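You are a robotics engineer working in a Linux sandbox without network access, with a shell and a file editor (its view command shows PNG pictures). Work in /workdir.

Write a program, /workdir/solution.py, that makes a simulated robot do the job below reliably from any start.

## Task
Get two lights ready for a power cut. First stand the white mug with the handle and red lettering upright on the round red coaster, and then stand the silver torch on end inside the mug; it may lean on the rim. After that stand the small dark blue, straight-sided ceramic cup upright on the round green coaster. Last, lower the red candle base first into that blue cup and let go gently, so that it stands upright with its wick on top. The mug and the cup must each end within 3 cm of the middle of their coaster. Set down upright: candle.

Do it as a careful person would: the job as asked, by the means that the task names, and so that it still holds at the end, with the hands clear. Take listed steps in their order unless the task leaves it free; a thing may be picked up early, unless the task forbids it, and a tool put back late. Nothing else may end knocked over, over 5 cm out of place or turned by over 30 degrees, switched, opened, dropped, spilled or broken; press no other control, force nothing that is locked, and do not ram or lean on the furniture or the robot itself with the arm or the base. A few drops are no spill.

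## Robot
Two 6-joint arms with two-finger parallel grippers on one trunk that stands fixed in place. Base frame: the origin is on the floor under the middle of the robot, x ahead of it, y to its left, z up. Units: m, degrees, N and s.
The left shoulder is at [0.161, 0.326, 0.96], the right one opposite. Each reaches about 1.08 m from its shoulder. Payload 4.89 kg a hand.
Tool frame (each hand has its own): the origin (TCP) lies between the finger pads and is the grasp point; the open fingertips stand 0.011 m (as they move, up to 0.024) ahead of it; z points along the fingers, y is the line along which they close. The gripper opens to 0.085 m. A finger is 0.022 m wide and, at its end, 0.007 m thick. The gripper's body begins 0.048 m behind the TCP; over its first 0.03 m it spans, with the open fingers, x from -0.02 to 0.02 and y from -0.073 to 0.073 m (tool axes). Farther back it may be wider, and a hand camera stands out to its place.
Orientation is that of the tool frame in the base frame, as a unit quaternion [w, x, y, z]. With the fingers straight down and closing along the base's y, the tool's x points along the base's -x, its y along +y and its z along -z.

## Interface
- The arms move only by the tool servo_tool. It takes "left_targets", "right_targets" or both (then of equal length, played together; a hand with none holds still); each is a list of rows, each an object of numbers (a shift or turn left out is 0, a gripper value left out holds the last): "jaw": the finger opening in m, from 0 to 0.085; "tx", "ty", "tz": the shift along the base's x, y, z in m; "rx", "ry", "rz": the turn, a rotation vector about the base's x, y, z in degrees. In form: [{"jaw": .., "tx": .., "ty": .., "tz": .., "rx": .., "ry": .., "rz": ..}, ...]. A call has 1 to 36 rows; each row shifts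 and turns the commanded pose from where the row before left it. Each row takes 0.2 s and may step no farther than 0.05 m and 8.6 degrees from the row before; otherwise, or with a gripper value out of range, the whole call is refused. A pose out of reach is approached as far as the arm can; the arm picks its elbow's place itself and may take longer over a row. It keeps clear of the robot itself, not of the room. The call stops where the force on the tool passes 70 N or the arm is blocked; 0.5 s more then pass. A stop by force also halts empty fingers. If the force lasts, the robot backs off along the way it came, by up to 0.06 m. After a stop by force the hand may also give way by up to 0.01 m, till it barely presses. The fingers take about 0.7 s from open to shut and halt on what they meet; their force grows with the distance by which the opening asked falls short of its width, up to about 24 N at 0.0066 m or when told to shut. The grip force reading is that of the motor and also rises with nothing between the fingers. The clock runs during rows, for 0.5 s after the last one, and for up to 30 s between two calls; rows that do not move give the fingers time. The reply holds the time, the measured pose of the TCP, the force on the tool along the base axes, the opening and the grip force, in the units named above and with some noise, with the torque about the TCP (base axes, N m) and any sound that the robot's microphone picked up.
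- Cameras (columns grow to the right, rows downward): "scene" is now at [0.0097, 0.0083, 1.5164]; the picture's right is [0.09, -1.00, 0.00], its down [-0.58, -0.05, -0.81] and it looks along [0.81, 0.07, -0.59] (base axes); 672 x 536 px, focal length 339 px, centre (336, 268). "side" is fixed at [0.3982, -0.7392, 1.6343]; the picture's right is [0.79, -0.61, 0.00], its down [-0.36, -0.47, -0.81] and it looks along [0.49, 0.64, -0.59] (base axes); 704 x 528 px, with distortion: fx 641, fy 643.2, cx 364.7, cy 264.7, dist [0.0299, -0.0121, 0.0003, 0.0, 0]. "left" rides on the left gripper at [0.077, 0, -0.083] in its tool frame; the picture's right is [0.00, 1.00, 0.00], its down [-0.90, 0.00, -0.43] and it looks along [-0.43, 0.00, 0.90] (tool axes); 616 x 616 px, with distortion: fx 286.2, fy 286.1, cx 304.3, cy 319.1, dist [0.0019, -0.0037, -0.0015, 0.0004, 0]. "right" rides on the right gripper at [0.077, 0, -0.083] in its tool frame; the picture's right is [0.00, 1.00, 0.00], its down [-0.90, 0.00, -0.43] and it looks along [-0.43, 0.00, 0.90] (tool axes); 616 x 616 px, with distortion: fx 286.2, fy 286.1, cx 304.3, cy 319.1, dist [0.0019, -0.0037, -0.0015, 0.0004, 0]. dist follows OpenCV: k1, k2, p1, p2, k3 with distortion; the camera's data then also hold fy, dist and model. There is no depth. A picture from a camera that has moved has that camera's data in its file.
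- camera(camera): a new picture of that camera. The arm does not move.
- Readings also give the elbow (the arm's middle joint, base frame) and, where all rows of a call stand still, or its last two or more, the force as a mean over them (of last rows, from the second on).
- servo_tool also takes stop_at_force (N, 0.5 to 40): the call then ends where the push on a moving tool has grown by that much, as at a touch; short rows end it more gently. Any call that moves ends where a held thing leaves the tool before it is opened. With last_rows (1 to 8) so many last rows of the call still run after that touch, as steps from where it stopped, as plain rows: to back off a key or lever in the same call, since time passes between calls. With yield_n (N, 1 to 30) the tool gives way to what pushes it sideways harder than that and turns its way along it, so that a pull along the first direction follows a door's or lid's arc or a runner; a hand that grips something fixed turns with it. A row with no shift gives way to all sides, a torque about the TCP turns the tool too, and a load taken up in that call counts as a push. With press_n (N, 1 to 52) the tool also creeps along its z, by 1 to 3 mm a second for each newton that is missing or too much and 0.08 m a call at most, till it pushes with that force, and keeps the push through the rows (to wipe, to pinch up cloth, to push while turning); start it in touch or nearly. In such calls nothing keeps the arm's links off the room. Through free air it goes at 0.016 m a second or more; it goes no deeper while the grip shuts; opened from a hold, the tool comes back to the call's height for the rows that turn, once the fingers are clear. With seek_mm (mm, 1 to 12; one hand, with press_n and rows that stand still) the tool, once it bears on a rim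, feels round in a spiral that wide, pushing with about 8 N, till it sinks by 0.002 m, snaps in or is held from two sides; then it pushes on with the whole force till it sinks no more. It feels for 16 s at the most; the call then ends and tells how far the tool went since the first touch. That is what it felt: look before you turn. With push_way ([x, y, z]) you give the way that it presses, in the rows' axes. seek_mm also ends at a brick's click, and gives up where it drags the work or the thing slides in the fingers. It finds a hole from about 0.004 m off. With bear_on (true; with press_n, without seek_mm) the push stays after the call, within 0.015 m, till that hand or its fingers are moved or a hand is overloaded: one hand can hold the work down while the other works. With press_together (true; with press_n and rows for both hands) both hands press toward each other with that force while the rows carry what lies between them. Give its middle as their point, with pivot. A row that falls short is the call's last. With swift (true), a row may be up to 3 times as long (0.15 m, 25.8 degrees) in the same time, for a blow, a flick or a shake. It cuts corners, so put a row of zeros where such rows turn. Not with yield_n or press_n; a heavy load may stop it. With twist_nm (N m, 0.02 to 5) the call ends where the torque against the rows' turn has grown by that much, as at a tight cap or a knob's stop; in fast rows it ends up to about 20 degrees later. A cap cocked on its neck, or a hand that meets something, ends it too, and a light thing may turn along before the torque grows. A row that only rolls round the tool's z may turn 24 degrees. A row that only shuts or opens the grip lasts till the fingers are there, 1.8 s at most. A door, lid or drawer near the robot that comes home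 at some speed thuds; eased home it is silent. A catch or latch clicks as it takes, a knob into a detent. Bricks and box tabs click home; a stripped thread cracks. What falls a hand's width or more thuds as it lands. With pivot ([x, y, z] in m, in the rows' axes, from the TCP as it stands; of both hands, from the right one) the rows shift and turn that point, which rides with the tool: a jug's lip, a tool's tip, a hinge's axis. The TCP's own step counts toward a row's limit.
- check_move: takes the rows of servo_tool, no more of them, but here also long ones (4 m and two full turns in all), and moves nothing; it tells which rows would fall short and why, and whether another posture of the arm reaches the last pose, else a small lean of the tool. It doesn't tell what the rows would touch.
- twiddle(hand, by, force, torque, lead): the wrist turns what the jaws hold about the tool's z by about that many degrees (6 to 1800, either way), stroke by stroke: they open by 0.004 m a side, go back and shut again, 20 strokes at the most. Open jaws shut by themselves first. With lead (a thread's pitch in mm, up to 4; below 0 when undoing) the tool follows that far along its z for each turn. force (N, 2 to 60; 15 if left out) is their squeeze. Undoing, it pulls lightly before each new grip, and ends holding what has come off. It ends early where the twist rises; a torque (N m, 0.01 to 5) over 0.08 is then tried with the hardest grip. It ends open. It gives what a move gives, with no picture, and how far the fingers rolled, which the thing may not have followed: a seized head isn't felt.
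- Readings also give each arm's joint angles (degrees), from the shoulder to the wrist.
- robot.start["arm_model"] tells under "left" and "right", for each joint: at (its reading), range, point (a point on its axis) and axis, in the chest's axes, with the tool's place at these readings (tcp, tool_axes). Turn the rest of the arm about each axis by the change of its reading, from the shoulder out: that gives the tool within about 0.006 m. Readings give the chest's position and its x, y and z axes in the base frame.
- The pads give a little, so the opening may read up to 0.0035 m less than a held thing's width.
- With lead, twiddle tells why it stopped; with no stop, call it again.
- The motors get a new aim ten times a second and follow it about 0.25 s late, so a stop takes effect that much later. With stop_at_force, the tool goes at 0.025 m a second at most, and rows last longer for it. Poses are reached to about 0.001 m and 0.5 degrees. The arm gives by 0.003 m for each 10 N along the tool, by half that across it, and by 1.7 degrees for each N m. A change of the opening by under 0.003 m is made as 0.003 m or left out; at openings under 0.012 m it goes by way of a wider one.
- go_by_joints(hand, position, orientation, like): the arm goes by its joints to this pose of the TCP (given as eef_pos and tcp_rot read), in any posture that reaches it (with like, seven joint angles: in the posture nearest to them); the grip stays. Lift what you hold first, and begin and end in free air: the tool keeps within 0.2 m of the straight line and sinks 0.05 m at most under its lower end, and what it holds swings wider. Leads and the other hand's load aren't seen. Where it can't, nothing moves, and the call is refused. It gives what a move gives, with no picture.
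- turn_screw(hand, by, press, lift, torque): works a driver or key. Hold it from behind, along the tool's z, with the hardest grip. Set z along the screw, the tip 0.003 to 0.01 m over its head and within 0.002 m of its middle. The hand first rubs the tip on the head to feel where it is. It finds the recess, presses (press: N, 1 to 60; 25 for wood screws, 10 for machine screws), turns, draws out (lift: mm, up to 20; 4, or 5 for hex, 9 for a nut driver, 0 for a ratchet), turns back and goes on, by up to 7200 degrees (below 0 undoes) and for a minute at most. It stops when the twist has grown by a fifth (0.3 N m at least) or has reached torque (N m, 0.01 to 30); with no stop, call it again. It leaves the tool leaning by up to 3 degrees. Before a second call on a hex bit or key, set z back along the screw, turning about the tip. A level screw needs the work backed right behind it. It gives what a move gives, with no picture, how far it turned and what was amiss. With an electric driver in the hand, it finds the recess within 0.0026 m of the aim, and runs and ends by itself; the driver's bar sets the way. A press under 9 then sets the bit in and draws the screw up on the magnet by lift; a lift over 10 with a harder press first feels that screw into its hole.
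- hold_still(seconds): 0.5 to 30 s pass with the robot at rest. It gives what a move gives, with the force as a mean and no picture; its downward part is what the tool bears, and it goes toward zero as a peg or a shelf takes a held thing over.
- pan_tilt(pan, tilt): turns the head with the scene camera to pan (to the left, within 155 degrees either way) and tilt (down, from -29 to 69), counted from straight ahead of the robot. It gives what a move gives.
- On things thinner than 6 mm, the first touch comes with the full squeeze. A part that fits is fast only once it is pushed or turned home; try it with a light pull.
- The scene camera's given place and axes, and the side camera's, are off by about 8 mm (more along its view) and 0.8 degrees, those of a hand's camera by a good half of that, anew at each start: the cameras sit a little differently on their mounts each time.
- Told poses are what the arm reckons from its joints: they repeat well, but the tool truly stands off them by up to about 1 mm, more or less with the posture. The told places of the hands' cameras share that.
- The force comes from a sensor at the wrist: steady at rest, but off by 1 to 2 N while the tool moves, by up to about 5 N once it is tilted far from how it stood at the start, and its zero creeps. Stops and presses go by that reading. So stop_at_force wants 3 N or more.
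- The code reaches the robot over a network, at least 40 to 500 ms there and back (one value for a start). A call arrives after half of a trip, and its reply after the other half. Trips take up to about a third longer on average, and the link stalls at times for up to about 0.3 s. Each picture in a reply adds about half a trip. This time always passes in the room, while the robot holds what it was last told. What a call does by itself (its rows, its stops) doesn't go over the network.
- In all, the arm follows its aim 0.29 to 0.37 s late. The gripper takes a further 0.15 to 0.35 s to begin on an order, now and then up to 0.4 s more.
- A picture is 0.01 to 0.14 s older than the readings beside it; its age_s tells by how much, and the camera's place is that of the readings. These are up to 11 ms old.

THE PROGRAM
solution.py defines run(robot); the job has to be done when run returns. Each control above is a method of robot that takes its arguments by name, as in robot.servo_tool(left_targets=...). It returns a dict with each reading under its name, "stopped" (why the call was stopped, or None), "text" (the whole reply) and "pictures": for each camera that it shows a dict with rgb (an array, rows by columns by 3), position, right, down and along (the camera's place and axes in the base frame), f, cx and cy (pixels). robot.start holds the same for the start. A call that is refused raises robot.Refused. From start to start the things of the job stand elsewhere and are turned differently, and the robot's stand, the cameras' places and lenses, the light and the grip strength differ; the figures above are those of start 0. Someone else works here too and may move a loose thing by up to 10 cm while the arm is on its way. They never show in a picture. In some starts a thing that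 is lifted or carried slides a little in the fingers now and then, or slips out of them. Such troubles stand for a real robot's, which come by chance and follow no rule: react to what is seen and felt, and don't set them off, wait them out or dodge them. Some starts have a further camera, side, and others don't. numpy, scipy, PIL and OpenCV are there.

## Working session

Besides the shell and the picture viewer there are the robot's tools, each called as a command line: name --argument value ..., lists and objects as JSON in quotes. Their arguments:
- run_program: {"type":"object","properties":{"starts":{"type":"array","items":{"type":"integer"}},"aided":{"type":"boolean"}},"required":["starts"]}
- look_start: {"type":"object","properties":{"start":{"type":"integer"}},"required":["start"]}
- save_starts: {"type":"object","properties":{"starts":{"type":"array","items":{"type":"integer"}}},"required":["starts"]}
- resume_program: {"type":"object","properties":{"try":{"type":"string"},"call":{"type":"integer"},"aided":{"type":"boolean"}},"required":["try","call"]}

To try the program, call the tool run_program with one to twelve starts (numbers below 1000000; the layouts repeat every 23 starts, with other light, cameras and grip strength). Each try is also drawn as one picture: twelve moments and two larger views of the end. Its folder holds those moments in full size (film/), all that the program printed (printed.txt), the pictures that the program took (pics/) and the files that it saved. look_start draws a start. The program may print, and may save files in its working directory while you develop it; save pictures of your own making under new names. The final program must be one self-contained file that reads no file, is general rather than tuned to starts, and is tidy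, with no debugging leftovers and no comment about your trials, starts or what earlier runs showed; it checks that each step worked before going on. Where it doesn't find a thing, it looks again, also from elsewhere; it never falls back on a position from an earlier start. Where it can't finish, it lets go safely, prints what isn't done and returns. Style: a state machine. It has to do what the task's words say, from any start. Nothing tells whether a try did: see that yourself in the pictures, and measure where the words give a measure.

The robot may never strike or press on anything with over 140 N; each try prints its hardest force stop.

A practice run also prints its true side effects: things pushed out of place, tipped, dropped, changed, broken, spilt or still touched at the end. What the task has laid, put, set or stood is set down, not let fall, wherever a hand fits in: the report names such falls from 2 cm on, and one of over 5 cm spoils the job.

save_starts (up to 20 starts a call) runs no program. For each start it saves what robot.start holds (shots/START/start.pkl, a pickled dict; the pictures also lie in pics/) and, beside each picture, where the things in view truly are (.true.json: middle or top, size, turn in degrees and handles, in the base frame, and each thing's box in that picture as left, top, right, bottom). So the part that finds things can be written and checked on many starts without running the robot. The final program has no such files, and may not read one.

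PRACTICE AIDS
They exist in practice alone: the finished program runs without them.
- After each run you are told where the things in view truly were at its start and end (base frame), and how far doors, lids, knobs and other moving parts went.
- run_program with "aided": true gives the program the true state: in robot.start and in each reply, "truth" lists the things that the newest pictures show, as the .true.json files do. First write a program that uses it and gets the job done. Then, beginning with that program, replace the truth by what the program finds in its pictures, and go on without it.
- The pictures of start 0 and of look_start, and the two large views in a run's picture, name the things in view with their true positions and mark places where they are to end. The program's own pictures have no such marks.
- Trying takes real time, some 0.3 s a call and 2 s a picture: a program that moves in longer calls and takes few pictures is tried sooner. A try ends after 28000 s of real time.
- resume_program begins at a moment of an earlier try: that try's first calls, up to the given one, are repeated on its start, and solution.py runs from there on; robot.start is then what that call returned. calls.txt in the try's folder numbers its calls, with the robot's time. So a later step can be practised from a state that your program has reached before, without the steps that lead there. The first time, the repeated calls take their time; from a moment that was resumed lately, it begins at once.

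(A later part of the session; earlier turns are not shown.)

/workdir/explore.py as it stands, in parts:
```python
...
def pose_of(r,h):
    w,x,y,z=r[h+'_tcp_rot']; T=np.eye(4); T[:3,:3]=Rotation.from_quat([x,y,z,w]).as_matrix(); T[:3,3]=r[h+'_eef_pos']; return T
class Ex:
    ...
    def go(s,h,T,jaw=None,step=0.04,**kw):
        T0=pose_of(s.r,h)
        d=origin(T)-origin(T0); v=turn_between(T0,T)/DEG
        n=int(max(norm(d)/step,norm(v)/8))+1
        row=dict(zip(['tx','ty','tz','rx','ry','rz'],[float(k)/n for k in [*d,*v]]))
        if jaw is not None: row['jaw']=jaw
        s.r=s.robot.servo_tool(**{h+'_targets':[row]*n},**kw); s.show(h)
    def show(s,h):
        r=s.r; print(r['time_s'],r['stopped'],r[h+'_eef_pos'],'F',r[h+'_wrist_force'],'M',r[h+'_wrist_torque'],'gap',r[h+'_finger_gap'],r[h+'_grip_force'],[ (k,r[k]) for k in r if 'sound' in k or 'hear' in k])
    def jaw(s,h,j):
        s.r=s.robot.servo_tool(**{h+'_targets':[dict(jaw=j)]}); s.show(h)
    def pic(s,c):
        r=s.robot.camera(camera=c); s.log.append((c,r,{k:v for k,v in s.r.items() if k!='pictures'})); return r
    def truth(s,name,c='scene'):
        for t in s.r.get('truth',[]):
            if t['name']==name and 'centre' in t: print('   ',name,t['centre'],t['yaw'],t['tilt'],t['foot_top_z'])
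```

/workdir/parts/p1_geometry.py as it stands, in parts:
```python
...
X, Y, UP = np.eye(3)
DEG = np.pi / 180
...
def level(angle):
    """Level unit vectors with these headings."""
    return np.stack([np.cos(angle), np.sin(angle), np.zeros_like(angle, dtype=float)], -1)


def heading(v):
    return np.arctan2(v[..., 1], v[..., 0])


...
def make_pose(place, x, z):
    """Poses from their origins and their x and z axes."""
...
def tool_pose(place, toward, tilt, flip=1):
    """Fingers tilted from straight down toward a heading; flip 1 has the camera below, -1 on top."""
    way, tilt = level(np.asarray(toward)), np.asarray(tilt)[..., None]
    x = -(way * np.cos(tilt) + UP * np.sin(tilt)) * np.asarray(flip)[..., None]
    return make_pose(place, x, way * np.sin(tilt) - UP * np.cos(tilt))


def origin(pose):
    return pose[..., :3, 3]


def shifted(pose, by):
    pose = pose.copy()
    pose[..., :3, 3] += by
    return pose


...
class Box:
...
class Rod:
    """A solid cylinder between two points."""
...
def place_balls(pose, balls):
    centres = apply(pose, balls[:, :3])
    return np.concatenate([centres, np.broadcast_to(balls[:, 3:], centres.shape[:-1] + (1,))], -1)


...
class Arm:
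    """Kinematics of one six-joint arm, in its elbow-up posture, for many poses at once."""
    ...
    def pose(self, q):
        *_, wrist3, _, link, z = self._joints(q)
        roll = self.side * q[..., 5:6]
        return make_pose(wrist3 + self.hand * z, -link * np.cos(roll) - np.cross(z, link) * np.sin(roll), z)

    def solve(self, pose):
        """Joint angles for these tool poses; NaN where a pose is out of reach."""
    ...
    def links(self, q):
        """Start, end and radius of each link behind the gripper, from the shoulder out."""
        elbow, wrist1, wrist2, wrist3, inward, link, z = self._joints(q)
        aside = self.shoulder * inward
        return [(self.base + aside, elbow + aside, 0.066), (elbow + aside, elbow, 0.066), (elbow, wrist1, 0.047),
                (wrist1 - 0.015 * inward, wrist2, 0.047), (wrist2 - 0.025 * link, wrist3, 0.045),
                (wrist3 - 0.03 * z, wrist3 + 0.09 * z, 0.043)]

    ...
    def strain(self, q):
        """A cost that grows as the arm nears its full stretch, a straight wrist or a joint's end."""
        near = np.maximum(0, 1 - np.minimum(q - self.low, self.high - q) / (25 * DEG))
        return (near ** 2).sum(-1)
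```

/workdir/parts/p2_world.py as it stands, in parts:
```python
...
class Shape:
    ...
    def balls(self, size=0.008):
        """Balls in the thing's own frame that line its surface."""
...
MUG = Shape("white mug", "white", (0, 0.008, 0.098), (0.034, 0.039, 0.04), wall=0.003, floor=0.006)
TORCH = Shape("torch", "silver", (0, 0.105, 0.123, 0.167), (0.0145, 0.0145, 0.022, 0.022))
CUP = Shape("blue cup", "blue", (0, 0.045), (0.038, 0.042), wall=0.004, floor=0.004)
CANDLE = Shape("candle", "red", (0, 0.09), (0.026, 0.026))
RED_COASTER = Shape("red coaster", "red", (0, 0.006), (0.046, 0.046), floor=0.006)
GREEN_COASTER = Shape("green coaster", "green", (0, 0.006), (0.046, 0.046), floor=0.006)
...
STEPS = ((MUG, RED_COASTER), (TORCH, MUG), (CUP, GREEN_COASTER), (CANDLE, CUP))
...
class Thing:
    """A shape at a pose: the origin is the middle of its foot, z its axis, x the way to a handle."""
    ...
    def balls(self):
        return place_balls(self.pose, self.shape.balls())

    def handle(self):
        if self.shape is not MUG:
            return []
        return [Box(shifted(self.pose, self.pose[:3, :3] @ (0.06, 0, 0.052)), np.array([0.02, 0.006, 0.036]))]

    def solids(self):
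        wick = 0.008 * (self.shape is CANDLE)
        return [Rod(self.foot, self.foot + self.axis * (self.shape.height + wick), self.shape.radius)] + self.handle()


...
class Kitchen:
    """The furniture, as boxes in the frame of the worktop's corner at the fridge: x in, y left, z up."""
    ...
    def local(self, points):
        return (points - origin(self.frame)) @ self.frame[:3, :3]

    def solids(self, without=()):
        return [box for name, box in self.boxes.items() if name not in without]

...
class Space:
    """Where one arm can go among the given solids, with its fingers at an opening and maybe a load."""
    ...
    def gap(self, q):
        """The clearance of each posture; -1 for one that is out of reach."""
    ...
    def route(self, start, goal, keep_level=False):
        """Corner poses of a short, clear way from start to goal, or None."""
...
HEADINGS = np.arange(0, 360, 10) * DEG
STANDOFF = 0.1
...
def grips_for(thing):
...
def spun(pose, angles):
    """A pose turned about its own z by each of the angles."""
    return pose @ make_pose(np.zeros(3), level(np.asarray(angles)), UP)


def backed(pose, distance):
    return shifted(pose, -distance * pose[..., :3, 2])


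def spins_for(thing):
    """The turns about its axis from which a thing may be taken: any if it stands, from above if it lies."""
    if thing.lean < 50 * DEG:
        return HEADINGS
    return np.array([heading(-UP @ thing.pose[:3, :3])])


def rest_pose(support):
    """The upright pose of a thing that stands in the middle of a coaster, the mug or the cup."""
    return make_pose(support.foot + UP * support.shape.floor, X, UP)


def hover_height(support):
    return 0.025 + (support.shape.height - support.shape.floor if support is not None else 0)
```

```bash
cd /workdir; ls runs; ls runs/005_start0 runs/005_start0/*; cat runs/005_start0/printed.txt | head -50; cat runs/005_start0/calls.txt | head -40; cat lay.py cam.py mont.py m.py
```

```text
003_start0
004_start0
005_start0
runs/005_start0/calls.txt
runs/005_start0/film.png
runs/005_start0/printed.txt
runs/005_start0/solution.py

runs/005_start0:
calls.txt
film
film.png
pics
printed.txt
solution.py

runs/005_start0/film:
00_0s.png
01_7s.png
02_7s.png
03_12s.png
04_17s.png
05_25s.png
06_25s.png
07_31s.png
08_36s.png
09_42s.png
10_42s.png
11_44s.png

runs/005_start0/pics:
000_left.json
000_left.png
000_right.json
000_right.png
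000_scene.json
000_scene.png
000_side.json
000_side.png
004_right.json
004_right.png
011_right.json
011_right.png
017_right.json
017_right.png
018_side.json
018_side.png
025_right.json
025_right.png
026_side.json
026_side.png
035_right.json
035_right.png
036_side.json
036_side.png
== white mug 0.430534071355977 51.99999999999999 10.0
1.9 None [0.4902, -0.2714, 1.197] F [0.1, 0.0, 0.1] M [0.0, 0.0, 0.0] gap 0.0296 0.1 []
way 1
6.7 None [0.7731, 0.2365, 1.1069] F [-0.6, 1.6, 1.0] M [-0.23, 0.04, -0.24] gap 0.0296 0.2 []
8.0 None [0.7741, 0.2366, 1.1067] F [-0.6, 1.5, 1.3] M [-0.25, 0.07, -0.25] gap 0.0296 0.1 []
9.2 None [0.8054, 0.2741, 1.0732] F [-1.4, 1.9, 0.2] M [-0.19, -0.08, -0.32] gap 0.0296 0.0 []
11.7 None [0.8244, 0.3009, 1.0494] F [0.4, 1.5, 1.1] M [-0.24, 0.13, -0.13] gap 0.0296 0.1 []
    lettered mug [0.849, 0.265, 0.998] -118.0 0 [0.949, 1.047]
13.0 None [0.8255, 0.3008, 1.049] F [-0.4, 0.2, 0.7] M [-0.2, 0.01, -0.2] gap 0.0104 24.1 []
14.2 None [0.8254, 0.3009, 1.049] F [-0.5, 0.3, 0.8] M [-0.21, 0.04, -0.2] gap 0.0104 23.0 []
    lettered mug [0.848, 0.266, 0.998] -118.0 0 [0.949, 1.048]
15.5 None [0.8255, 0.3007, 1.056] F [0.0, 2.2, -3.0] M [-0.1, 0.13, -0.23] gap 0.0104 23.2 []
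16.7 None [0.8257, 0.3008, 1.0556] F [-0.3, 1.7, -3.0] M [-0.08, 0.1, -0.22] gap 0.0104 23.9 []
    lettered mug [0.848, 0.266, 1.004] -119.0 1 [0.954, 1.054]
19.3 stopped in row 8 (right hand): the held thing left the tool; the commanded pose is now the measured one [0.715, 0.3005, 1.0565] F [0.0, 2.0, 1.1] M [-0.26, 0.12, -0.21] gap 0.0 19.1 []
20.5 None [0.715, 0.3005, 1.0566] F [-0.1, 1.9, 1.0] M [-0.24, 0.1, -0.22] gap 0.0 19.2 []
    lettered mug [0.724, 0.289, 0.959] -140.0 0 [0.91, 1.008]
way 3
24.9 None [0.7042, 0.2135, 1.0874] F [-0.3, 1.9, 0.3] M [-0.18, 0.06, -0.25] gap 0.0 18.9 []
27.1 None [0.8102, 0.0462, 1.1254] F [-0.1, 1.4, -0.1] M [-0.07, 0.05, -0.2] gap 0.0 19.4 []
29.5 None [0.9625, -0.0993, 1.0413] F [-0.3, 0.6, -0.7] M [0.01, -0.02, -0.1] gap 0.0 19.2 []
30.7 None [0.9622, -0.099, 1.0415] F [-0.3, 0.6, -0.6] M [0.01, -0.02, -0.1] gap 0.0 19.3 []
    lettered mug [0.724, 0.289, 0.959] -140.0 0 [0.91, 1.008]
32.3 None [0.963, -0.099, 1.0292] F [0.2, 0.3, 0.0] M [0.03, 0.07, -0.04] gap 0.0 19.3 []
36.3 None [0.963, -0.0991, 1.0063] F [-0.1, 0.3, -0.3] M [0.03, 0.02, -0.05] gap 0.0 19.1 []
   touch at -0.010289006959603997
37.5 None [0.963, -0.0992, 1.0065] F [0.1, 0.5, -0.4] M [0.02, 0.02, -0.07] gap 0.0 19.7 []
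    lettered mug [0.724, 0.289, 0.959] -140.0 0 [0.91, 1.008]
38.8 None [0.963, -0.0992, 1.0065] F [0.0, 0.5, -0.4] M [0.02, 0.01, -0.07] gap 0.012 0.1 []
    lettered mug [0.724, 0.289, 0.959] -140.0 0 [0.91, 1.008]
40.1 None [0.963, -0.0991, 1.0065] F [0.2, 0.4, -0.3] M [0.03, 0.03, -0.05] gap 0.03 0.2 []
    lettered mug [0.724, 0.289, 0.959] -140.0 0 [0.91, 1.008]
42.3 None [0.8826, -0.1139, 1.0629] F [0.7, 1.2, -0.6] M [-0.02, 0.06, -0.17] gap 0.03 0.0 []
    lettered mug [0.724, 0.289, 0.959] -140.0 0 [0.91, 1.008]
== torch inf -121.99999999999999 10.0
44.1 None [0.8826, -0.1139, 1.0632] F [0.0, 1.0, -0.4] M [-0.01, 0.02, -0.15] gap 0.0768 0.1 []
way None
Traceback (most recent call last):
  File "solution.py", line 606, in run
    travel(Space(arm,others+th.solids(),g.approach_jaw),backed(P,STANDOFF)); x.pic(h); still()
    ~~~~~~^^^^^^^^^^^^^^^^^^^^^^^^^^^^^^^^^^^^^^^^^^^^^^^^^^^^^^^^^^^^^^^^^
  File "solution.py", line 588, in travel
    for p in way: x.go(h,p,step=0.03)
             ^^^
TypeError: 'NoneType' object is not iterable
1 1.9 s servo_tool
2 6.7 s servo_tool
3 6.8 s camera
4 8.0 s hold_still
5 9.2 s servo_tool
6 11.7 s servo_tool
7 13.0 s servo_tool
8 14.2 s hold_still
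9 14.3 s camera
10 15.5 s servo_tool
11 16.7 s hold_still
12 19.3 s servo_tool
13 20.5 s hold_still
14 20.6 s camera
15 20.8 s camera
16 24.9 s servo_tool
17 27.1 s servo_tool
18 29.5 s servo_tool
19 30.7 s hold_still
20 30.8 s camera
21 30.9 s camera
22 32.3 s servo_tool
23 36.3 s servo_tool
24 37.5 s hold_still
25 38.8 s servo_tool
26 40.1 s servo_tool
27 42.3 s servo_tool
28 42.4 s camera
29 42.5 s camera
30 44.1 s servo_tool
import json,glob,pickle,numpy as np
def truth(s):
    th={}
    for f in glob.glob(f'/workdir/shots/{s}/pics/*.true.json'):
        for t in json.load(open(f))['things']:
            th[(t['name'],tuple(t.get('centre',t.get('top'))))]=t
    return list(th.values())
if __name__=='__main__':
  for s in range(23):
    th=truth(s)
    mug=[t for t in th if t['name']=='lettered mug'][0]
    a=np.radians(mug['yaw']+118); R=np.array([[np.cos(a),-np.sin(a)],[np.sin(a),np.cos(a)]])
    f=lambda p:np.round(R.T@(np.array(p[:2])-mug['centre'][:2])+[0.849,0.265],2).tolist()
    cs=sorted([f(t['centre']) for t in th if t['name']=='coaster'],key=lambda p:-p[1])
    g=lambda n:[t for t in th if t['name']==n and 'centre' in t][0]
    print(s,'base',f([0,0]),round(-np.degrees(a)),'red',cs[0],'green',cs[1],'cup',f(g('ramekin')['centre']),'candle',f(g('pillar candle')['centre']),'torch',f(g('torch')['centre']),round(g('torch')['yaw']-np.degrees(a)))
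import json,cv2,numpy as np
def load(path):
    d=json.load(open(path+'.json')); d['rgb']=cv2.imread(path+'.png')[...,::-1].copy(); return d
def KD(d): return np.array([[d['f'],0,d['cx']],[0,d.get('fy',d['f']),d['cy']],[0,0,1.]]), np.array(d.get('dist',np.zeros(5)),float)
def Rm(d): return np.array([d['right'],d['down'],d['along']],float)
def proj(d,P):
    K,D=KD(d); c=(np.atleast_2d(P)-d['position'])@Rm(d).T
    return cv2.projectPoints(c.astype(float),np.zeros(3),np.zeros(3),K,D)[0][:,0]
def ray(d,uv):
    K,D=KD(d); n=cv2.undistortPoints(np.array(uv,float).reshape(-1,1,2),K,D)[:,0]
    v=np.c_[n,np.ones(len(n))]@Rm(d); return v/np.linalg.norm(v,axis=1,keepdims=True)
def onplane(d,uv,ax,val):
    v=ray(d,uv); p=np.array(d['position']); return p+v*((val-p[ax])/v[:,ax])[:,None]
def tri(obs):
    A=np.zeros((3,3));b=np.zeros(3)
    for d,uv in obs:
        v=ray(d,uv)[0]; M=np.eye(3)-np.outer(v,v); A+=M; b+=M@d['position']
    return np.linalg.solve(A,b)
def crop(d,x0,y0,w,h,k,gamma=0.6,step=20):
    im=cv2.resize(d['rgb'][y0:y0+h,x0:x0+w],None,fx=k,fy=k,interpolation=cv2.INTER_CUBIC)
    im=(255*(im/255.)**gamma).astype(np.uint8)
    for x in range((x0//step+1)*step,x0+w,step):
        X=int((x-x0+.5)*k); cv2.line(im,(X,0),(X,8),(255,255,0),1); cv2.putText(im,str(x),(X-12,20),0,0.4,(255,255,0),1)
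    for y in range((y0//step+1)*step,y0+h,step):
        Y=int((y-y0+.5)*k); cv2.line(im,(0,Y),(8,Y),(255,255,0),1); cv2.putText(im,str(y),(10,Y+4),0,0.4,(255,255,0),1)
    return im
import pickle,numpy as np,cv2,sys
def mont(ims,cols,name,scale=1):
    ims=[cv2.resize(i,None,fx=scale,fy=scale,interpolation=cv2.INTER_AREA if scale<1 else cv2.INTER_CUBIC) if scale!=1 else i for i in ims]
    h=max(i.shape[0] for i in ims); w=max(i.shape[1] for i in ims)
    rows=(len(ims)+cols-1)//cols
    out=np.zeros((rows*h,cols*w,3),np.uint8)
    for k,i in enumerate(ims):
        out[k//cols*h:k//cols*h+i.shape[0],k%cols*w:k%cols*w+i.shape[1]]=i
    cv2.imwrite(name,out[...,::-1])
if __name__=='__main__':
  for cam in ['scene','side']:
    for b in range(4):
        ims=[]
        for s in range(b*6,b*6+6):
            st=pickle.load(open(f'shots/{s}/start.pkl','rb'))
            im=st['pictures'][cam]['rgb'].copy()
            cv2.putText(im,str(s),(10,30),0,1,(255,255,0),2)
            ims.append(im)
        mont(ims,3,f'view/{cam}{b}.png')
import sys,cv2
from mont import mont
# usage: m.py out cols scale files...
out,cols,scale=sys.argv[1],int(sys.argv[2]),float(sys.argv[3])
ims=[]
for f in sys.argv[4:]:
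    im=cv2.imread(f)[...,::-1].copy()
    cv2.putText(im,f.split('/')[-1][:-4],(5,22),0,0.7,(255,255,0),2)
    ims.append(im)
mont(ims,cols,'/workdir/view/'+out+'.png',scale)
```

```bash
cd /workdir; cat > truthworld.py <<'EOF'
def world_from(th):
    g=lambda n:[t for t in th if t['name']==n and 'centre' in t]
    mug=g('lettered mug')[0]; a=(mug['yaw']+118)*DEG
    R=make_pose(np.zeros(3),level(np.array(a)),UP)
    fr=shifted(R,np.array([*mug['centre'][:2],0.91])+R[:3,:3]@[0.617-0.849,0.452-0.265,0])
    k=Kitchen(fr); T={}
    up=lambda t:make_pose(np.array([*t['centre'][:2],t['foot_top_z'][0]]),level(np.array(t['yaw']*DEG)),UP)
    m=up(mug); T[MUG]=Thing(MUG,shifted(m,-0.0195*m[:3,0]))
    cs=sorted(g('coaster'),key=lambda t:-k.local(np.array(t['centre']))[1])
    T[RED_COASTER]=Thing(RED_COASTER,up(cs[0])); T[GREEN_COASTER]=Thing(GREEN_COASTER,up(cs[-1]))
    T[CUP]=Thing(CUP,up(g('ramekin')[0])); T[CANDLE]=Thing(CANDLE,up(g('pillar candle')[0]))
    t=g('torch')[0]; u=level(np.array(t['yaw']*DEG)); T[TORCH]=Thing(TORCH,make_pose(np.array(t['centre'])-0.0835*u,-UP,u))
    return k,T
EOF
cat > e4.py <<'EOF'
def run(robot):
    x=Ex(robot); arms={h:Arm(h,robot.start) for h in ('left','right')}
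    k,T=world_from(robot.start['truth'])
    names={MUG:'lettered mug',TORCH:'torch',CUP:'ramekin',CANDLE:'pillar candle'}
    def other(h):
        o=arms['left' if h=='right' else 'right']; q=o.solve(pose_of(x.r,o.name)); P=pose_of(x.r,o.name)
        return [Rod(a,b,r+0.01) for a,b,r in o.links(q)]+[Rod(origin(P)+0.03*P[:3,2],origin(P)-0.14*P[:3,2],0.09)]
    def travel(h,sp,goal,lv=False):
        way=sp.route(pose_of(x.r,h),goal,lv); print('way',None if way is None else len(way))
        for p in way: x.go(h,p,step=0.03)
    def still(h,t=0.6):
        x.r=robot.hold_still(seconds=t); x.show(h)
    home={h:pose_of(x.r,h) for h in arms}
    for shape,sup in STEPS:
        th=T[shape]; things=[s for sh,t in T.items() if sh is not shape for s in t.solids()]
        goal=rest_pose(T[sup]); best=(np.inf,)
        gs=grips_for(th)
        for h,arm in arms.items():
          for g in gs:
            sp=Space(arm,k.solids(('worktop',))+things+th.handle()+[Box(shifted(k.boxes['worktop'].pose,-0.004*UP),k.boxes['worktop'].half)],g.approach_jaw)
            def cost(P,Q):
                q=arm.solve(P); q2=arm.solve(Q); gap=np.minimum(sp.gap(q),sp.gap(q2))
                return np.where(gap>0.002,arm.strain(q)+0.5*(np.maximum(0,0.03-gap)/0.03)**2+0.2*(q[:,4]-np.pi/2)**2,np.inf)
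            P=spun(th.pose,spins_for(th))@g.pose; c1=cost(P,backed(P,STANDOFF))
            Q=spun(goal,HEADINGS)@g.pose; c2=cost(Q,shifted(Q,UP*hover_height(T[sup])))
            c=c1.min()+c2.min()+g.cost
            if c<best[0]: best=(c,h,g,P[c1.argmin()],Q[c2.argmin()])
        if len(best)==1: print('no plan',shape.name); continue
        c,h,g,P,Q=best; arm=arms[h]; print('==',shape.name,h,c,'tilt',np.arccos(-g.pose[2,2])/DEG,heading(P[:3,2])/DEG,heading(Q[:3,2])/DEG)
        o='left' if h=='right' else 'right'
        park=tool_pose(arms[o].base*(1,1,0)+np.array([0.2,-arms[o].side*0.25,1.25]),0.0,0.0)
        travel(o,Space(arms[o],k.solids()+other(o)+things+th.solids(),0.085),park)
        others=k.solids()+things+other(h)
        x.jaw(h,g.approach_jaw)
        travel(h,Space(arm,others+th.solids(),g.approach_jaw),backed(P,STANDOFF)); x.pic(h); x.truth(names[shape]); print('   expected',th.middle)
        x.go(h,backed(P,0.04)); x.go(h,P,step=0.005,stop_at_force=6); x.truth(names[shape])
        x.jaw(h,0.0); x.truth(names[shape]); x.pic(h)
        L=shifted(P,UP*(0.006 if shape is MUG else 0.03)); x.go(h,L,step=0.005); x.truth(names[shape]); still(h,2); x.truth(names[shape])
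        if shape is MUG:
            for i in range(3): L=shifted(L,-k.inward*0.037); x.go(h,L,step=0.01); x.truth(names[shape])
        x.pic(h)
        if x.r[h+'_finger_gap']<0.001: print('LOST'); x.go(h,shifted(L,0.1*UP)); continue
        inhand=np.linalg.inv(P)@th.pose
        sp=Space(arm,others,0.02,place_balls(inhand,shape.balls()))
        H=shifted(Q,UP*hover_height(T[sup])); travel(h,sp,H,shape is not TORCH); still(h); x.pic(h); x.truth(names[shape]); print('   expected',Thing(shape,H@inhand).middle)
        x.go(h,shifted(Q,UP*0.012),step=0.005,stop_at_force=5)
        x.go(h,shifted(Q,-UP*0.01),step=0.0015,stop_at_force=4); print('   touch at',x.r[h+'_eef_pos'][2]-Q[2,3]); still(h); x.truth(names[shape])
        x.jaw(h,min(0.085,x.r[h+'_finger_gap']+0.012)); x.truth(names[shape]); x.jaw(h,g.approach_jaw); x.truth(names[shape])
        x.go(h,backed(pose_of(x.r,h),0.1),step=0.015); x.pic(h); x.truth(names[shape])
        T[shape]=Thing(shape,Q@inhand)
EOF
cat parts/p1_geometry.py parts/p2_world.py explore.py truthworld.py e4.py > solution.py; python t_plan.py
```

```text
 0 | mug l:1.6 55   17   9 r:1.2 55   10  35 | rch l:      -         r:0.4 72   17  32 | cup l:      -         r:0.1 15   24  20 | dle l:0.8 48   58  14 r:0.1 15   60  15 1.2
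 1 | mug l:      -         r:1.4 55   10  35 | rch l:      -         r:0.2 64   17  25 | cup l:      -         r:0.4 40   24  23 | dle l:      -         r:0.1 15   50  15 0.8
 2 | mug l:0.3 30   10  60 r:      -         | rch l:      -         r:0.5 72   17  32 | cup l:0.3 40   27  23 r:0.1 15   24  20 | dle l:0.2 30   59  14 r:0.1 15   60  15 1.4
 3 | mug l:      -         r:0.3 40   15  62 | rch l:      -         r:0.2 56   17  31 | cup l:      -         r:0.1 30   24  20 | dle l:      -         r:0.1 15   60  15 1.1
 4 | mug l:0.2 30   11  62 r:      -         | rch l:      -         r:      -         | cup l:0.6 48   29  25 r:0.3 40   27  23 | dle l:0.1 15   51  15 r:0.1 15   59  15 1.2
 5 | mug l:0.5 40   15  30 r:      -         | rch l:      -         r:      -         | cup l:      -         r:0.5 40   27  23 | dle l:1.3 62   33  14 r:0.2 30   59  14 0.7
 6 | mug l:0.2 30   11  69 r:      -         | rch l:0.2 56   17  31 r:      -         | cup l:0.1 15   24  20 r:      -         | dle l:0.1 15   57  15 r:      -         1.0
 7 | mug l:0.3 40   15  42 r:1.1 55   10  36 | rch l:0.2 56   17  31 r:0.7 48f  17  31 | cup l:      -         r:0.1 15   24  20 | dle l:0.4 40   30  14 r:0.1 15   44  15 1.2
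 8 | mug l:1.2 55   17  35 r:      -         | rch l:      -         r:0.2 56   17  31 | cup l:      -         r:0.1 30   24  20 | dle l:      -         r:0.1 15   60  15 0.9
 9 | mug l:      -         r:0.3 40   15  39 | rch l:      -         r:0.1 56   17  31 | cup l:      -         r:0.1 30   24  20 | dle l:      -         r:0.1 15   60  15 1.0
10 | mug l:0.6 48   17  22 r:1.2 55   10  44 | rch l:      -         r:0.2 64   17  27 | cup l:      -         r:0.2 40   27  23 | dle l:0.6 48   36  14 r:0.1 15   52  15 1.0
11 | mug l:0.2 30   11  73 r:      -         | rch l:0.1 56   17  31 r:      -         | cup l:1.0 48    2  25 r:0.5 48   29  25 | dle l:0.1 15   60  15 r:0.1 15   60  15 1.1
12 | mug l:0.5 40   11  34 r:0.3 40   15  66 | rch l:      -         r:0.2 64   17  24 | cup l:      -         r:0.1 15   24  20 | dle l:1.3 62   28  14 r:0.1 15   60  15 1.2
13 | mug l:1.0 55   17  29 r:1.2 55   10  48 | rch l:      -         r:0.2 64   17  30 | cup l:      -         r:0.1 30   24  20 | dle l:      -         r:0.1 15   60  15 0.9
14 | mug l:1.1 55   17  24 r:      -         | rch l:      -         r:      -         | cup l:      -         r:0.1 30   24  20 | dle l:0.1 15   29  15 r:0.1 15   32  15 1.1
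15 | mug l:0.5 40   11  35 r:0.3 40   15  62 | rch l:      -         r:      -         | cup l:      -         r:0.1 15   24  20 | dle l:      -         r:0.1 15   60  15 1.1
16 | mug l:      -         r:0.2 30   11  54 | rch l:      -         r:0.1 56   17  31 | cup l:      -         r:0.1 15   24  20 | dle l:      -         r:0.1 15   60  15 1.1
17 | mug l:0.2 30   11  73 r:      -         | rch l:0.8 56f  17  31 r:      -         | cup l:0.1 15   24  20 r:      -         | dle l:0.1 15   60  15 r:      -         1.1
18 | mug l:1.1 55   17  62 r:1.4 55   10  31 | rch l:      -         r:      -         | cup l:      -         r:0.2 40   27  23 | dle l:      -         r:0.1 15   60  15 0.9
19 | mug l:0.3 40   15  34 r:1.2 55   10  30 | rch l:0.7 48f  17  31 r:0.2 56   17  31 | cup l:      -         r:0.1 30   24  20 | dle l:0.4 40   58  14 r:0.1 15   60  15 1.2
20 | mug l:      -         r:0.3 40   15  67 | rch l:      -         r:0.2 56   17  31 | cup l:      -         r:0.1 15   24  20 | dle l:0.7 48   56  14 r:0.1 15   60  15 1.0
21 | mug l:0.5 40   11  26 r:1.2 55   10  63 | rch l:      -         r:      -         | cup l:      -         r:0.3 40   27  23 | dle l:      -         r:0.1 15   60  15 0.8
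22 | mug l:      -         r:0.3 40   15  61 | rch l:      -         r:0.2 64   15  31 | cup l:      -         r:0.1 15   24  20 | dle l:      -         r:0.1 15   60  15 1.2
```

run_program --starts '[23,3,13]' --aided true

```text
start 23: the program ran to its end; ended at 145 s after 91 calls; force stops 0; side effects: none; picture: runs/006_start23/film.png
truly, at the start (base frame, m): lettered mug middle [0.849, 0.265, 0.998], turned -118.0 degrees; coaster middle [0.974, -0.135, 0.913], turned 64.0 degrees; torch middle [0.724, -0.168, 0.932], turned 58.0 degrees; white mug top [0.858, 0.282, 0.955], turned -118.0 degrees; ramekin middle [0.968, -0.308, 0.933], turned 116.0 degrees; coaster middle [0.786, -0.339, 0.913], turned -80.0 degrees; pillar candle middle [0.665, -0.293, 0.955], turned -9.0 degrees; ramekin top [0.968, -0.308, 0.914], turned 116.0 degrees; fridge door middle [0.595, 0.778, 1.373], turned to 0.0 degrees (shut 0.0, open 110.0)
truly, at the end (base frame, m): lettered mug middle [0.958, -0.139, 0.965], turned -159.0 degrees; coaster middle [0.974, -0.135, 0.913], turned 64.0 degrees; torch middle [0.977, -0.136, 1.005], turned -29.0 degrees; white mug top [0.975, -0.132, 0.922], turned -159.0 degrees; ramekin middle [0.786, -0.342, 0.938], turned 109.0 degrees; coaster middle [0.786, -0.339, 0.913], turned -80.0 degrees; pillar candle middle [0.786, -0.339, 0.965], turned -10.0 degrees; ramekin top [0.786, -0.342, 0.92], turned 109.0 degrees; fridge door middle [0.595, 0.778, 1.373], turned to 0.0 degrees (shut 0.0, open 110.0); cocoa sachet middle [0.733, 0.004, 0.912], turned -90.0 degrees; cocoa sachet middle [0.817, 0.019, 0.917], turned -115.0 degrees; shrink-wrapped cauliflower middle [0.73, -0.249, 0.698], turned -90.0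 degrees; sink strainer middle [1.112, -0.5, 0.935], turned -90.0 degrees; tall beaker middle [1.165, -0.241, 1.039], turned -90.0 degrees; tall beaker middle [1.165, -0.241, 0.985], turned -90.0 degrees; cocoa sachet middle [0.849, 0.052, 0.912], turned -82.0 degrees
truly, parts that move: fridge door turns from 0 (shut) to 110 (open) degrees: 0 at the start, 0 to 0 on the way, 0 at the end; steam knob turns from 0 (shut) to 90 (open) degrees: 0 at the start, 0 to 0 on the way, 0 at the end; coffee strength dial turns from 0 (shut) to 180 (open) degrees: 90 at the start, 90 to 90 on the way, 90 at the end; coffee machine rinse key slides from 0 (shut) to 3 (open) mm: -0 at the start, -0 to -0 on the way, -0 at the end; coffee machine long coffee key slides from 0 (shut) to 3 (open) mm: -0 at the start, -0 to -0 on the way, -0 at the end; coffee machine espresso key slides from 0 (shut) to 3 (open) mm: -0 at the start, -0 to -0 on the way, -0 at the end; coffee machine power key slides from 0 (shut) to 3 (open) mm: -0 at the start, -0 to -0 on the way, -0 at the end
2, 1.2495] F [-0.2, -0.3, 0.0] M [0.04, -0.05, 0.0] gap 0.0851 0.1 []
115.2 None [0.7517, -0.3726, 1.0561] F [0.0, -1.3, 0.1] M [0.14, 0.0, 0.03] gap 0.0851 0.0 []
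way 1
116.9 None [0.6391, -0.2936, 1.0744] F [0.2, -0.7, 0.3] M [0.09, 0.0, 0.04] gap 0.0851 0.0 []
    pillar candle [0.665, -0.293, 0.955] -9.0 0 [0.91, 1.0]
   expected [ 0.665 -0.293  0.955]
118.3 None [0.6548, -0.2934, 1.0172] F [0.4, -0.9, 0.5] M [0.07, 0.05, 0.04] gap 0.0851 0.0 []
120.9 None [0.6646, -0.2936, 0.9772] F [-0.3, -1.0, 0.4] M [0.12, -0.05, 0.04] gap 0.0851 0.0 []
    pillar candle [0.665, -0.293, 0.955] -9.0 0 [0.91, 1.0]
123.1 None [0.6647, -0.2936, 0.9773] F [-0.2, -0.8, 0.5] M [0.09, -0.04, 0.04] gap 0.0511 32.3 []
    pillar candle [0.665, -0.294, 0.955] -9.0 0 [0.91, 1.0]
125.5 None [0.6643, -0.293, 1.0081] F [-0.1, -1.1, -1.9] M [0.13, -0.03, 0.04] gap 0.0511 32.6 []
    pillar candle [0.664, -0.293, 0.986] -9.0 1 [0.94, 1.031]
128.1 None [0.6643, -0.293, 1.0081] F [0.3, -1.0, -2.2] M [0.11, 0.02, 0.03] gap 0.0511 32.0 []
    pillar candle [0.664, -0.293, 0.986] -9.0 1 [0.94, 1.031]
way 2
129.6 None [0.6997, -0.3012, 1.0476] F [-0.2, -0.7, -1.7] M [0.04, -0.06, 0.0] gap 0.0511 32.6 []
131.1 None [0.7862, -0.3387, 1.0542] F [0.2, -0.7, -1.2] M [0.05, 0.02, 0.04] gap 0.0511 31.9 []
132.3 None [0.7863, -0.339, 1.0538] F [0.1, -0.8, -1.7] M [0.07, 0.0, 0.04] gap 0.0511 32.3 []
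    pillar candle [0.786, -0.339, 1.031] -10.0 0 [0.986, 1.076]
   expected [ 0.786 -0.339  1.031]
135.4 None [0.7862, -0.3392, 0.9998] F [-0.3, -1.0, -0.9] M [0.11, -0.04, 0.04] gap 0.0511 32.4 []
138.5 stopped in row 12 (right hand): the force on the tool changed by as much as was asked; the commanded pose now lies on the row's line, as far along as the tool got [0.7859, -0.3392, 0.9873] F [0.4, -1.1, 1.4] M [0.19, 0.01, 0.06] gap 0.0511 32.5 []
   touch at -0.0007000000000000339
139.9 None [0.7858, -0.3392, 0.9873] F [0.0, -1.0, 0.7] M [0.16, -0.02, 0.05] gap 0.0511 32.4 []
    pillar candle [0.786, -0.339, 0.965] -10.0 0 [0.92, 1.01]
141.3 None [0.7858, -0.3389, 0.9873] F [0.2, -0.8, 0.5] M [0.07, 0.02, 0.04] gap 0.0636 0.0 []
    pillar candle [0.786, -0.339, 0.965] -10.0 0 [0.92, 1.01]
142.8 None [0.7858, -0.3389, 0.9873] F [0.4, -0.9, 0.7] M [0.08, 0.06, 0.04] gap 0.0851 0.0 []
    pillar candle [0.786, -0.339, 0.965] -10.0 0 [0.92, 1.01]
145.0 None [0.7602, -0.3391, 1.0842] F [0.5, -1.0, 0.1] M [0.11, 0.06, 0.01] gap 0.0851 0.1 []
    pillar candle [0.786, -0.339, 0.965] -10.0 0 [0.92, 1.01]

start 3: the program ran to its end; ended at 96 s after 62 calls; force stops 0; side effects: candle tipped; picture: runs/006_start3/film.png
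truly, at the start (base frame, m): lettered mug middle [0.799, 0.216, 0.998], turned -118.0 degrees; coaster middle [0.947, -0.175, 0.913], turned -89.0 degrees; torch middle [0.69, -0.227, 0.932], turned -79.0 degrees; white mug top [0.808, 0.232, 0.955], turned -118.0 degrees; ramekin middle [1.003, -0.368, 0.933], turned -81.0 degrees; coaster middle [0.835, -0.365, 0.913], turned 86.0 degrees; pillar candle middle [0.6, -0.196, 0.955], turned 32.0 degrees; ramekin top [1.003, -0.368, 0.914], turned -81.0 degrees; steam knob middle [0.845, 0.147, 1.15], turned to 0.0 degrees (shut 0.0, open 90.0); coffee strength dial middle [0.845, 0.232, 1.17], turned to 90.0 degrees (shut 0.0, open 180.0); coffee machine rinse key middle [0.856, 0.177, 1.207], slid to -0.0 (shut 0.0, open 0.003); cocoa sachet middle [0.683, -0.046, 0.912], turned -90.0 degrees; cocoa sachet middle [0.767, -0.031, 0.917], turned -115.0 degrees; cocoa sachet middle [0.799, 0.002, 0.912], turned -82.0 degrees; coffee machine middle [0.925, 0.208, 1.077], turned -90.0 degrees; dregs box middle [0.948, 0.149, 0.995], turned -90.0 degrees
truly, at the end (base frame, m): lettered mug middle [0.805, 0.186, 0.998], turned -119.0 degrees; coaster middle [0.947, -0.175, 0.913], turned -89.0 degrees; torch middle [0.69, -0.227, 0.932], turned -79.0 degrees; white mug top [0.815, 0.202, 0.955], turned -119.0 degrees; ramekin middle [0.846, -0.364, 0.938], turned -59.0 degrees; coaster middle [0.834, -0.366, 0.913], turned 86.0 degrees; pillar candle middle [0.861, -0.367, 0.976], turned 20.0 degrees; ramekin top [0.846, -0.364, 0.92], turned -59.0 degrees; fridge door middle [0.544, 0.728, 1.373], turned to 0.0 degrees (shut 0.0, open 110.0); tall beaker middle [1.115, -0.291, 1.039], turned -90.0 degrees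; tall beaker middle [1.115, -0.291, 0.985], turned -90.0 degrees; sink strainer middle [1.062, -0.55, 0.935], turned -90.0 degrees; coffee spoon middle [1.102, -0.161, 0.978], turned 64.0 degrees; cocoa sachet middle [0.767, -0.031, 0.917], turned -115.0 degrees; cocoa sachet middle [0.683, -0.046, 0.912], turned -90.0 degrees; coffee spoon middle [1.148, -0.187, 0.978], turned -116.0 degrees
truly, parts that move: steam knob turns from 0 (shut) to 90 (open) degrees: 0 at the start, 0 to 0 on the way, 0 at the end; coffee strength dial turns from 0 (shut) to 180 (open) degrees: 90 at the start, 90 to 90 on the way, 90 at the end; coffee machine rinse key slides from 0 (shut) to 3 (open) mm: -0 at the start, -0 to -0 on the way, -0 at the end; fridge door turns from 0 (shut) to 110 (open) degrees: 0 at the start, 0 to 0 on the way, 0 at the end; coffee machine long coffee key slides from 0 (shut) to 3 (open) mm: -0 at the start, -0 to -0 on the way, -0 at the end; coffee machine espresso key slides from 0 (shut) to 3 (open) mm: -0 at the start, -0 to -0 on the way, -0 at the end; coffee machine power key slides from 0 (shut) to 3 (open) mm: -0 at the start, -0 to -0 on the way, -0 at the end
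, 0.01, 0.04] gap 0.0852 0.0 []
way 1
70.1 None [0.5748, -0.2015, 1.0745] F [-0.5, -0.6, 1.3] M [0.08, -0.06, 0.02] gap 0.0852 0.0 []
    pillar candle [0.6, -0.196, 0.955] 32.0 0 [0.91, 1.0]
   expected [ 0.6   -0.196  0.955]
71.4 None [0.5901, -0.198, 1.0169] F [-0.2, -0.5, 0.6] M [0.06, -0.07, 0.02] gap 0.0852 0.1 []
74.0 None [0.6003, -0.1961, 0.9779] F [-0.5, -0.9, 1.3] M [0.12, -0.06, 0.03] gap 0.0852 0.1 []
    pillar candle [0.6, -0.196, 0.955] 32.0 0 [0.91, 1.0]
76.2 None [0.6002, -0.1962, 0.9781] F [0.0, -1.4, 1.5] M [0.17, 0.02, 0.04] gap 0.052 33.5 []
    pillar candle [0.6, -0.195, 0.955] 32.0 0 [0.91, 1.0]
78.3 None [0.6001, -0.1961, 1.0077] F [-0.5, -0.4, -1.1] M [0.06, -0.1, -0.02] gap 0.052 33.2 []
    pillar candle [0.6, -0.195, 0.985] 32.0 0 [0.94, 1.03]
80.9 None [0.6002, -0.1961, 1.0079] F [-0.8, -0.5, -1.1] M [0.07, -0.14, -0.01] gap 0.052 33.6 []
    pillar candle [0.6, -0.195, 0.985] 32.0 0 [0.94, 1.03]
way 2
83.2 None [0.7203, -0.2963, 1.0753] F [-0.4, 0.3, -0.8] M [-0.02, -0.07, -0.03] gap 0.052 33.3 []
85.0 None [0.835, -0.365, 1.0547] F [-1.4, -0.5, -0.3] M [0.09, -0.19, 0.02] gap 0.052 33.5 []
86.2 None [0.8353, -0.3648, 1.0542] F [-0.9, -0.7, -0.3] M [0.1, -0.12, 0.03] gap 0.052 34.0 []
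    pillar candle [0.835, -0.363, 1.032] 10.0 0 [0.986, 1.077]
   expected [ 0.835 -0.365  1.031]
88.5 stopped in row 8 (right hand): the force on the tool changed by as much as was asked; the commanded pose now lies on the row's line, as far along as the tool got [0.8355, -0.3649, 1.0286] F [0.2, -0.8, 1.8] M [0.12, 0.01, 0.01] gap 0.052 33.5 []
89.9 stopped in row 4 (right hand): the force on the tool changed by as much as was asked; the commanded pose now lies on the row's line, as far along as the tool got [0.8353, -0.3647, 1.0286] F [0.4, -0.4, 2.1] M [0.14, 0.02, 0.01] gap 0.052 33.3 []
   touch at 0.04059999999999997
91.1 None [0.8353, -0.3648, 1.0286] F [0.3, -0.5, 1.6] M [0.14, 0.05, 0.02] gap 0.052 32.8 []
    pillar candle [0.835, -0.363, 1.006] 10.0 0 [0.961, 1.051]
92.4 None [0.8353, -0.3648, 1.0286] F [-0.1, -0.9, 1.3] M [0.13, -0.02, 0.03] gap 0.064 0.1 []
    pillar candle [0.861, -0.367, 0.976] 20.0 44 [0.919, 1.032]
94.0 None [0.8353, -0.3647, 1.0287] F [0.0, -0.6, 1.1] M [0.1, -0.01, 0.02] gap 0.0852 0.0 []
    pillar candle [0.861, -0.367, 0.976] 20.0 44 [0.919, 1.032]
96.2 None [0.8096, -0.3609, 1.1249] F [-0.6, -0.4, 0.9] M [0.06, -0.1, 0.0] gap 0.0852 0.1 []
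    pillar candle [0.861, -0.367, 0.976] 20.0 44 [0.919, 1.032]

start 13: the program ran to its end; ended at 151 s after 82 calls; force stops 0; side effects: none; picture: runs/006_start13/film.png
truly, at the start (base frame, m): lettered mug middle [0.849, 0.265, 0.998], turned -118.0 degrees; coaster middle [0.953, -0.144, 0.913], turned 53.0 degrees; torch middle [0.691, -0.224, 0.932], turned 45.0 degrees; white mug top [0.858, 0.282, 0.955], turned -118.0 degrees; ramekin middle [1.007, -0.36, 0.933], turned -132.0 degrees; coaster middle [0.888, -0.358, 0.913], turned 89.0 degrees; pillar candle middle [0.733, -0.394, 0.955], turned -6.0 degrees; ramekin top [1.007, -0.36, 0.914], turned -132.0 degrees; fridge door middle [0.595, 0.778, 1.373], turned to 0.0 degrees (shut 0.0, open 110.0)
truly, at the end (base frame, m): lettered mug middle [0.937, -0.149, 0.965], turned -161.0 degrees; coaster middle [0.953, -0.145, 0.913], turned 53.0 degrees; torch middle [0.717, -0.297, 0.932], turned 29.0 degrees; white mug top [0.954, -0.143, 0.922], turned -161.0 degrees; ramekin middle [0.881, -0.364, 0.939], turned -130.0 degrees; coaster middle [0.888, -0.358, 0.913], turned 89.0 degrees; pillar candle middle [0.814, -0.389, 0.955], turned -4.0 degrees; ramekin top [0.881, -0.364, 0.92], turned -130.0 degrees; tall beaker middle [1.165, -0.241, 1.039], turned -90.0 degrees; sink strainer middle [1.112, -0.5, 0.935], turned -90.0 degrees; tall beaker middle [1.165, -0.241, 0.985], turned -90.0 degrees; fridge door middle [0.595, 0.778, 1.373], turned to 0.0 degrees (shut 0.0, open 110.0); coffee spoon middle [1.152, -0.111, 0.978], turned 64.0 degrees; cocoa sachet middle [0.817, 0.019, 0.917], turned -115.0 degrees; straw pot middle [1.175, -0.124, 0.95], turned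 -90.0 degrees; coffee spoon middle [1.198, -0.137, 0.978], turned -116.0 degrees
truly, parts that move: fridge door turns from 0 (shut) to 110 (open) degrees: 0 at the start, 0 to 0 on the way, 0 at the end; coffee strength dial turns from 0 (shut) to 180 (open) degrees: 90 at the start, 90 to 90 on the way, 90 at the end; steam knob turns from 0 (shut) to 90 (open) degrees: 0 at the start, 0 to 0 on the way, 0 at the end; coffee machine long coffee key slides from 0 (shut) to 3 (open) mm: -0 at the start, -0 to -0 on the way, -0 at the end; coffee machine espresso key slides from 0 (shut) to 3 (open) mm: -0 at the start, -0 to -0 on the way, -0 at the end; coffee machine power key slides from 0 (shut) to 3 (open) mm: -0 at the start, -0 to -0 on the way, -0 at the end; tap spout turns from -15 (shut) to 80 (open) degrees: 0 at the start, 0 to 0 on the way, 0 at the end
4.999999999999995 -6.0 -10.000000000000004
way 1
114.7 None [0.2601, 0.6698, 1.2499] F [0.2, -0.4, 0.0] M [0.05, 0.02, -0.04] gap 0.0297 0.1 []
116.6 None [0.8343, -0.3181, 1.0472] F [-2.1, -1.4, 1.7] M [0.1, -0.15, 0.1] gap 0.0851 0.1 []
way 1
118.5 None [0.7068, -0.3911, 1.0747] F [-1.8, -0.8, 0.5] M [0.08, -0.22, 0.03] gap 0.0851 0.1 []
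    pillar candle [0.733, -0.394, 0.955] -6.0 0 [0.91, 1.0]
   expected [ 0.733 -0.394  0.955]
120.3 None [0.7235, -0.3931, 1.0169] F [-1.3, -0.8, 0.9] M [0.08, -0.16, 0.04] gap 0.0851 0.0 []
123.0 None [0.7336, -0.3945, 0.9784] F [-1.5, -0.6, 0.9] M [0.05, -0.19, 0.03] gap 0.0851 0.1 []
    pillar candle [0.733, -0.394, 0.955] -6.0 0 [0.91, 1.0]
125.4 None [0.7336, -0.3943, 0.9784] F [-1.7, -0.7, 0.8] M [0.07, -0.22, 0.03] gap 0.0521 42.2 []
    pillar candle [0.733, -0.394, 0.955] -6.0 0 [0.91, 1.0]
128.1 None [0.7329, -0.3945, 1.0079] F [-1.1, -0.5, -1.3] M [0.04, -0.14, 0.02] gap 0.0521 42.3 []
    pillar candle [0.732, -0.394, 0.984] -6.0 1 [0.939, 1.03]
130.8 None [0.7329, -0.3944, 1.0078] F [-1.0, -0.7, -1.2] M [0.05, -0.14, 0.02] gap 0.0521 41.9 []
    pillar candle [0.732, -0.394, 0.984] -6.0 1 [0.939, 1.03]
way 2
133.1 stopped in row 3 (right hand): the held thing left the tool; the commanded pose is now the measured one [0.8073, -0.3891, 1.0456] F [-1.7, -0.8, 1.1] M [0.07, -0.21, 0.03] gap 0.0413 0.0 []
134.7 None [0.8878, -0.3577, 1.0541] F [-1.3, -0.6, 0.9] M [0.04, -0.17, 0.03] gap 0.0 25.2 []
136.0 None [0.8878, -0.3578, 1.054] F [-1.3, -0.5, 0.7] M [0.03, -0.17, 0.01] gap 0.0 25.0 []
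    pillar candle [0.814, -0.389, 0.955] -4.0 0 [0.91, 1.0]
   expected [ 0.888 -0.358  1.031]
139.5 None [0.8883, -0.358, 1.0003] F [-1.7, -1.1, 1.4] M [0.15, -0.2, 0.05] gap 0.0 25.4 []
143.4 None [0.8883, -0.358, 0.9777] F [-1.2, -0.3, 1.2] M [0.01, -0.12, 0.02] gap 0.0 24.9 []
   touch at -0.010300000000000198
144.8 None [0.8882, -0.358, 0.9779] F [-1.6, -0.7, 1.2] M [0.07, -0.17, 0.04] gap 0.0 25.1 []
    pillar candle [0.814, -0.389, 0.955] -4.0 0 [0.91, 1.0]
146.3 None [0.8883, -0.3579, 0.9779] F [-1.2, -0.5, 1.0] M [0.03, -0.14, 0.03] gap 0.0119 0.2 []
    pillar candle [0.814, -0.389, 0.955] -4.0 0 [0.91, 1.0]
148.2 None [0.8884, -0.3579, 0.978] F [-2.0, -0.7, 0.9] M [0.06, -0.24, 0.03] gap 0.0851 0.0 []
    pillar candle [0.814, -0.389, 0.955] -4.0 0 [0.91, 1.0]
150.7 None [0.8628, -0.3532, 1.074] F [-1.1, -0.3, 0.7] M [0.01, -0.13, 0.0] gap 0.0851 0.1 []
    pillar candle [0.814, -0.389, 0.955] -4.0 0 [0.91, 1.0]
```

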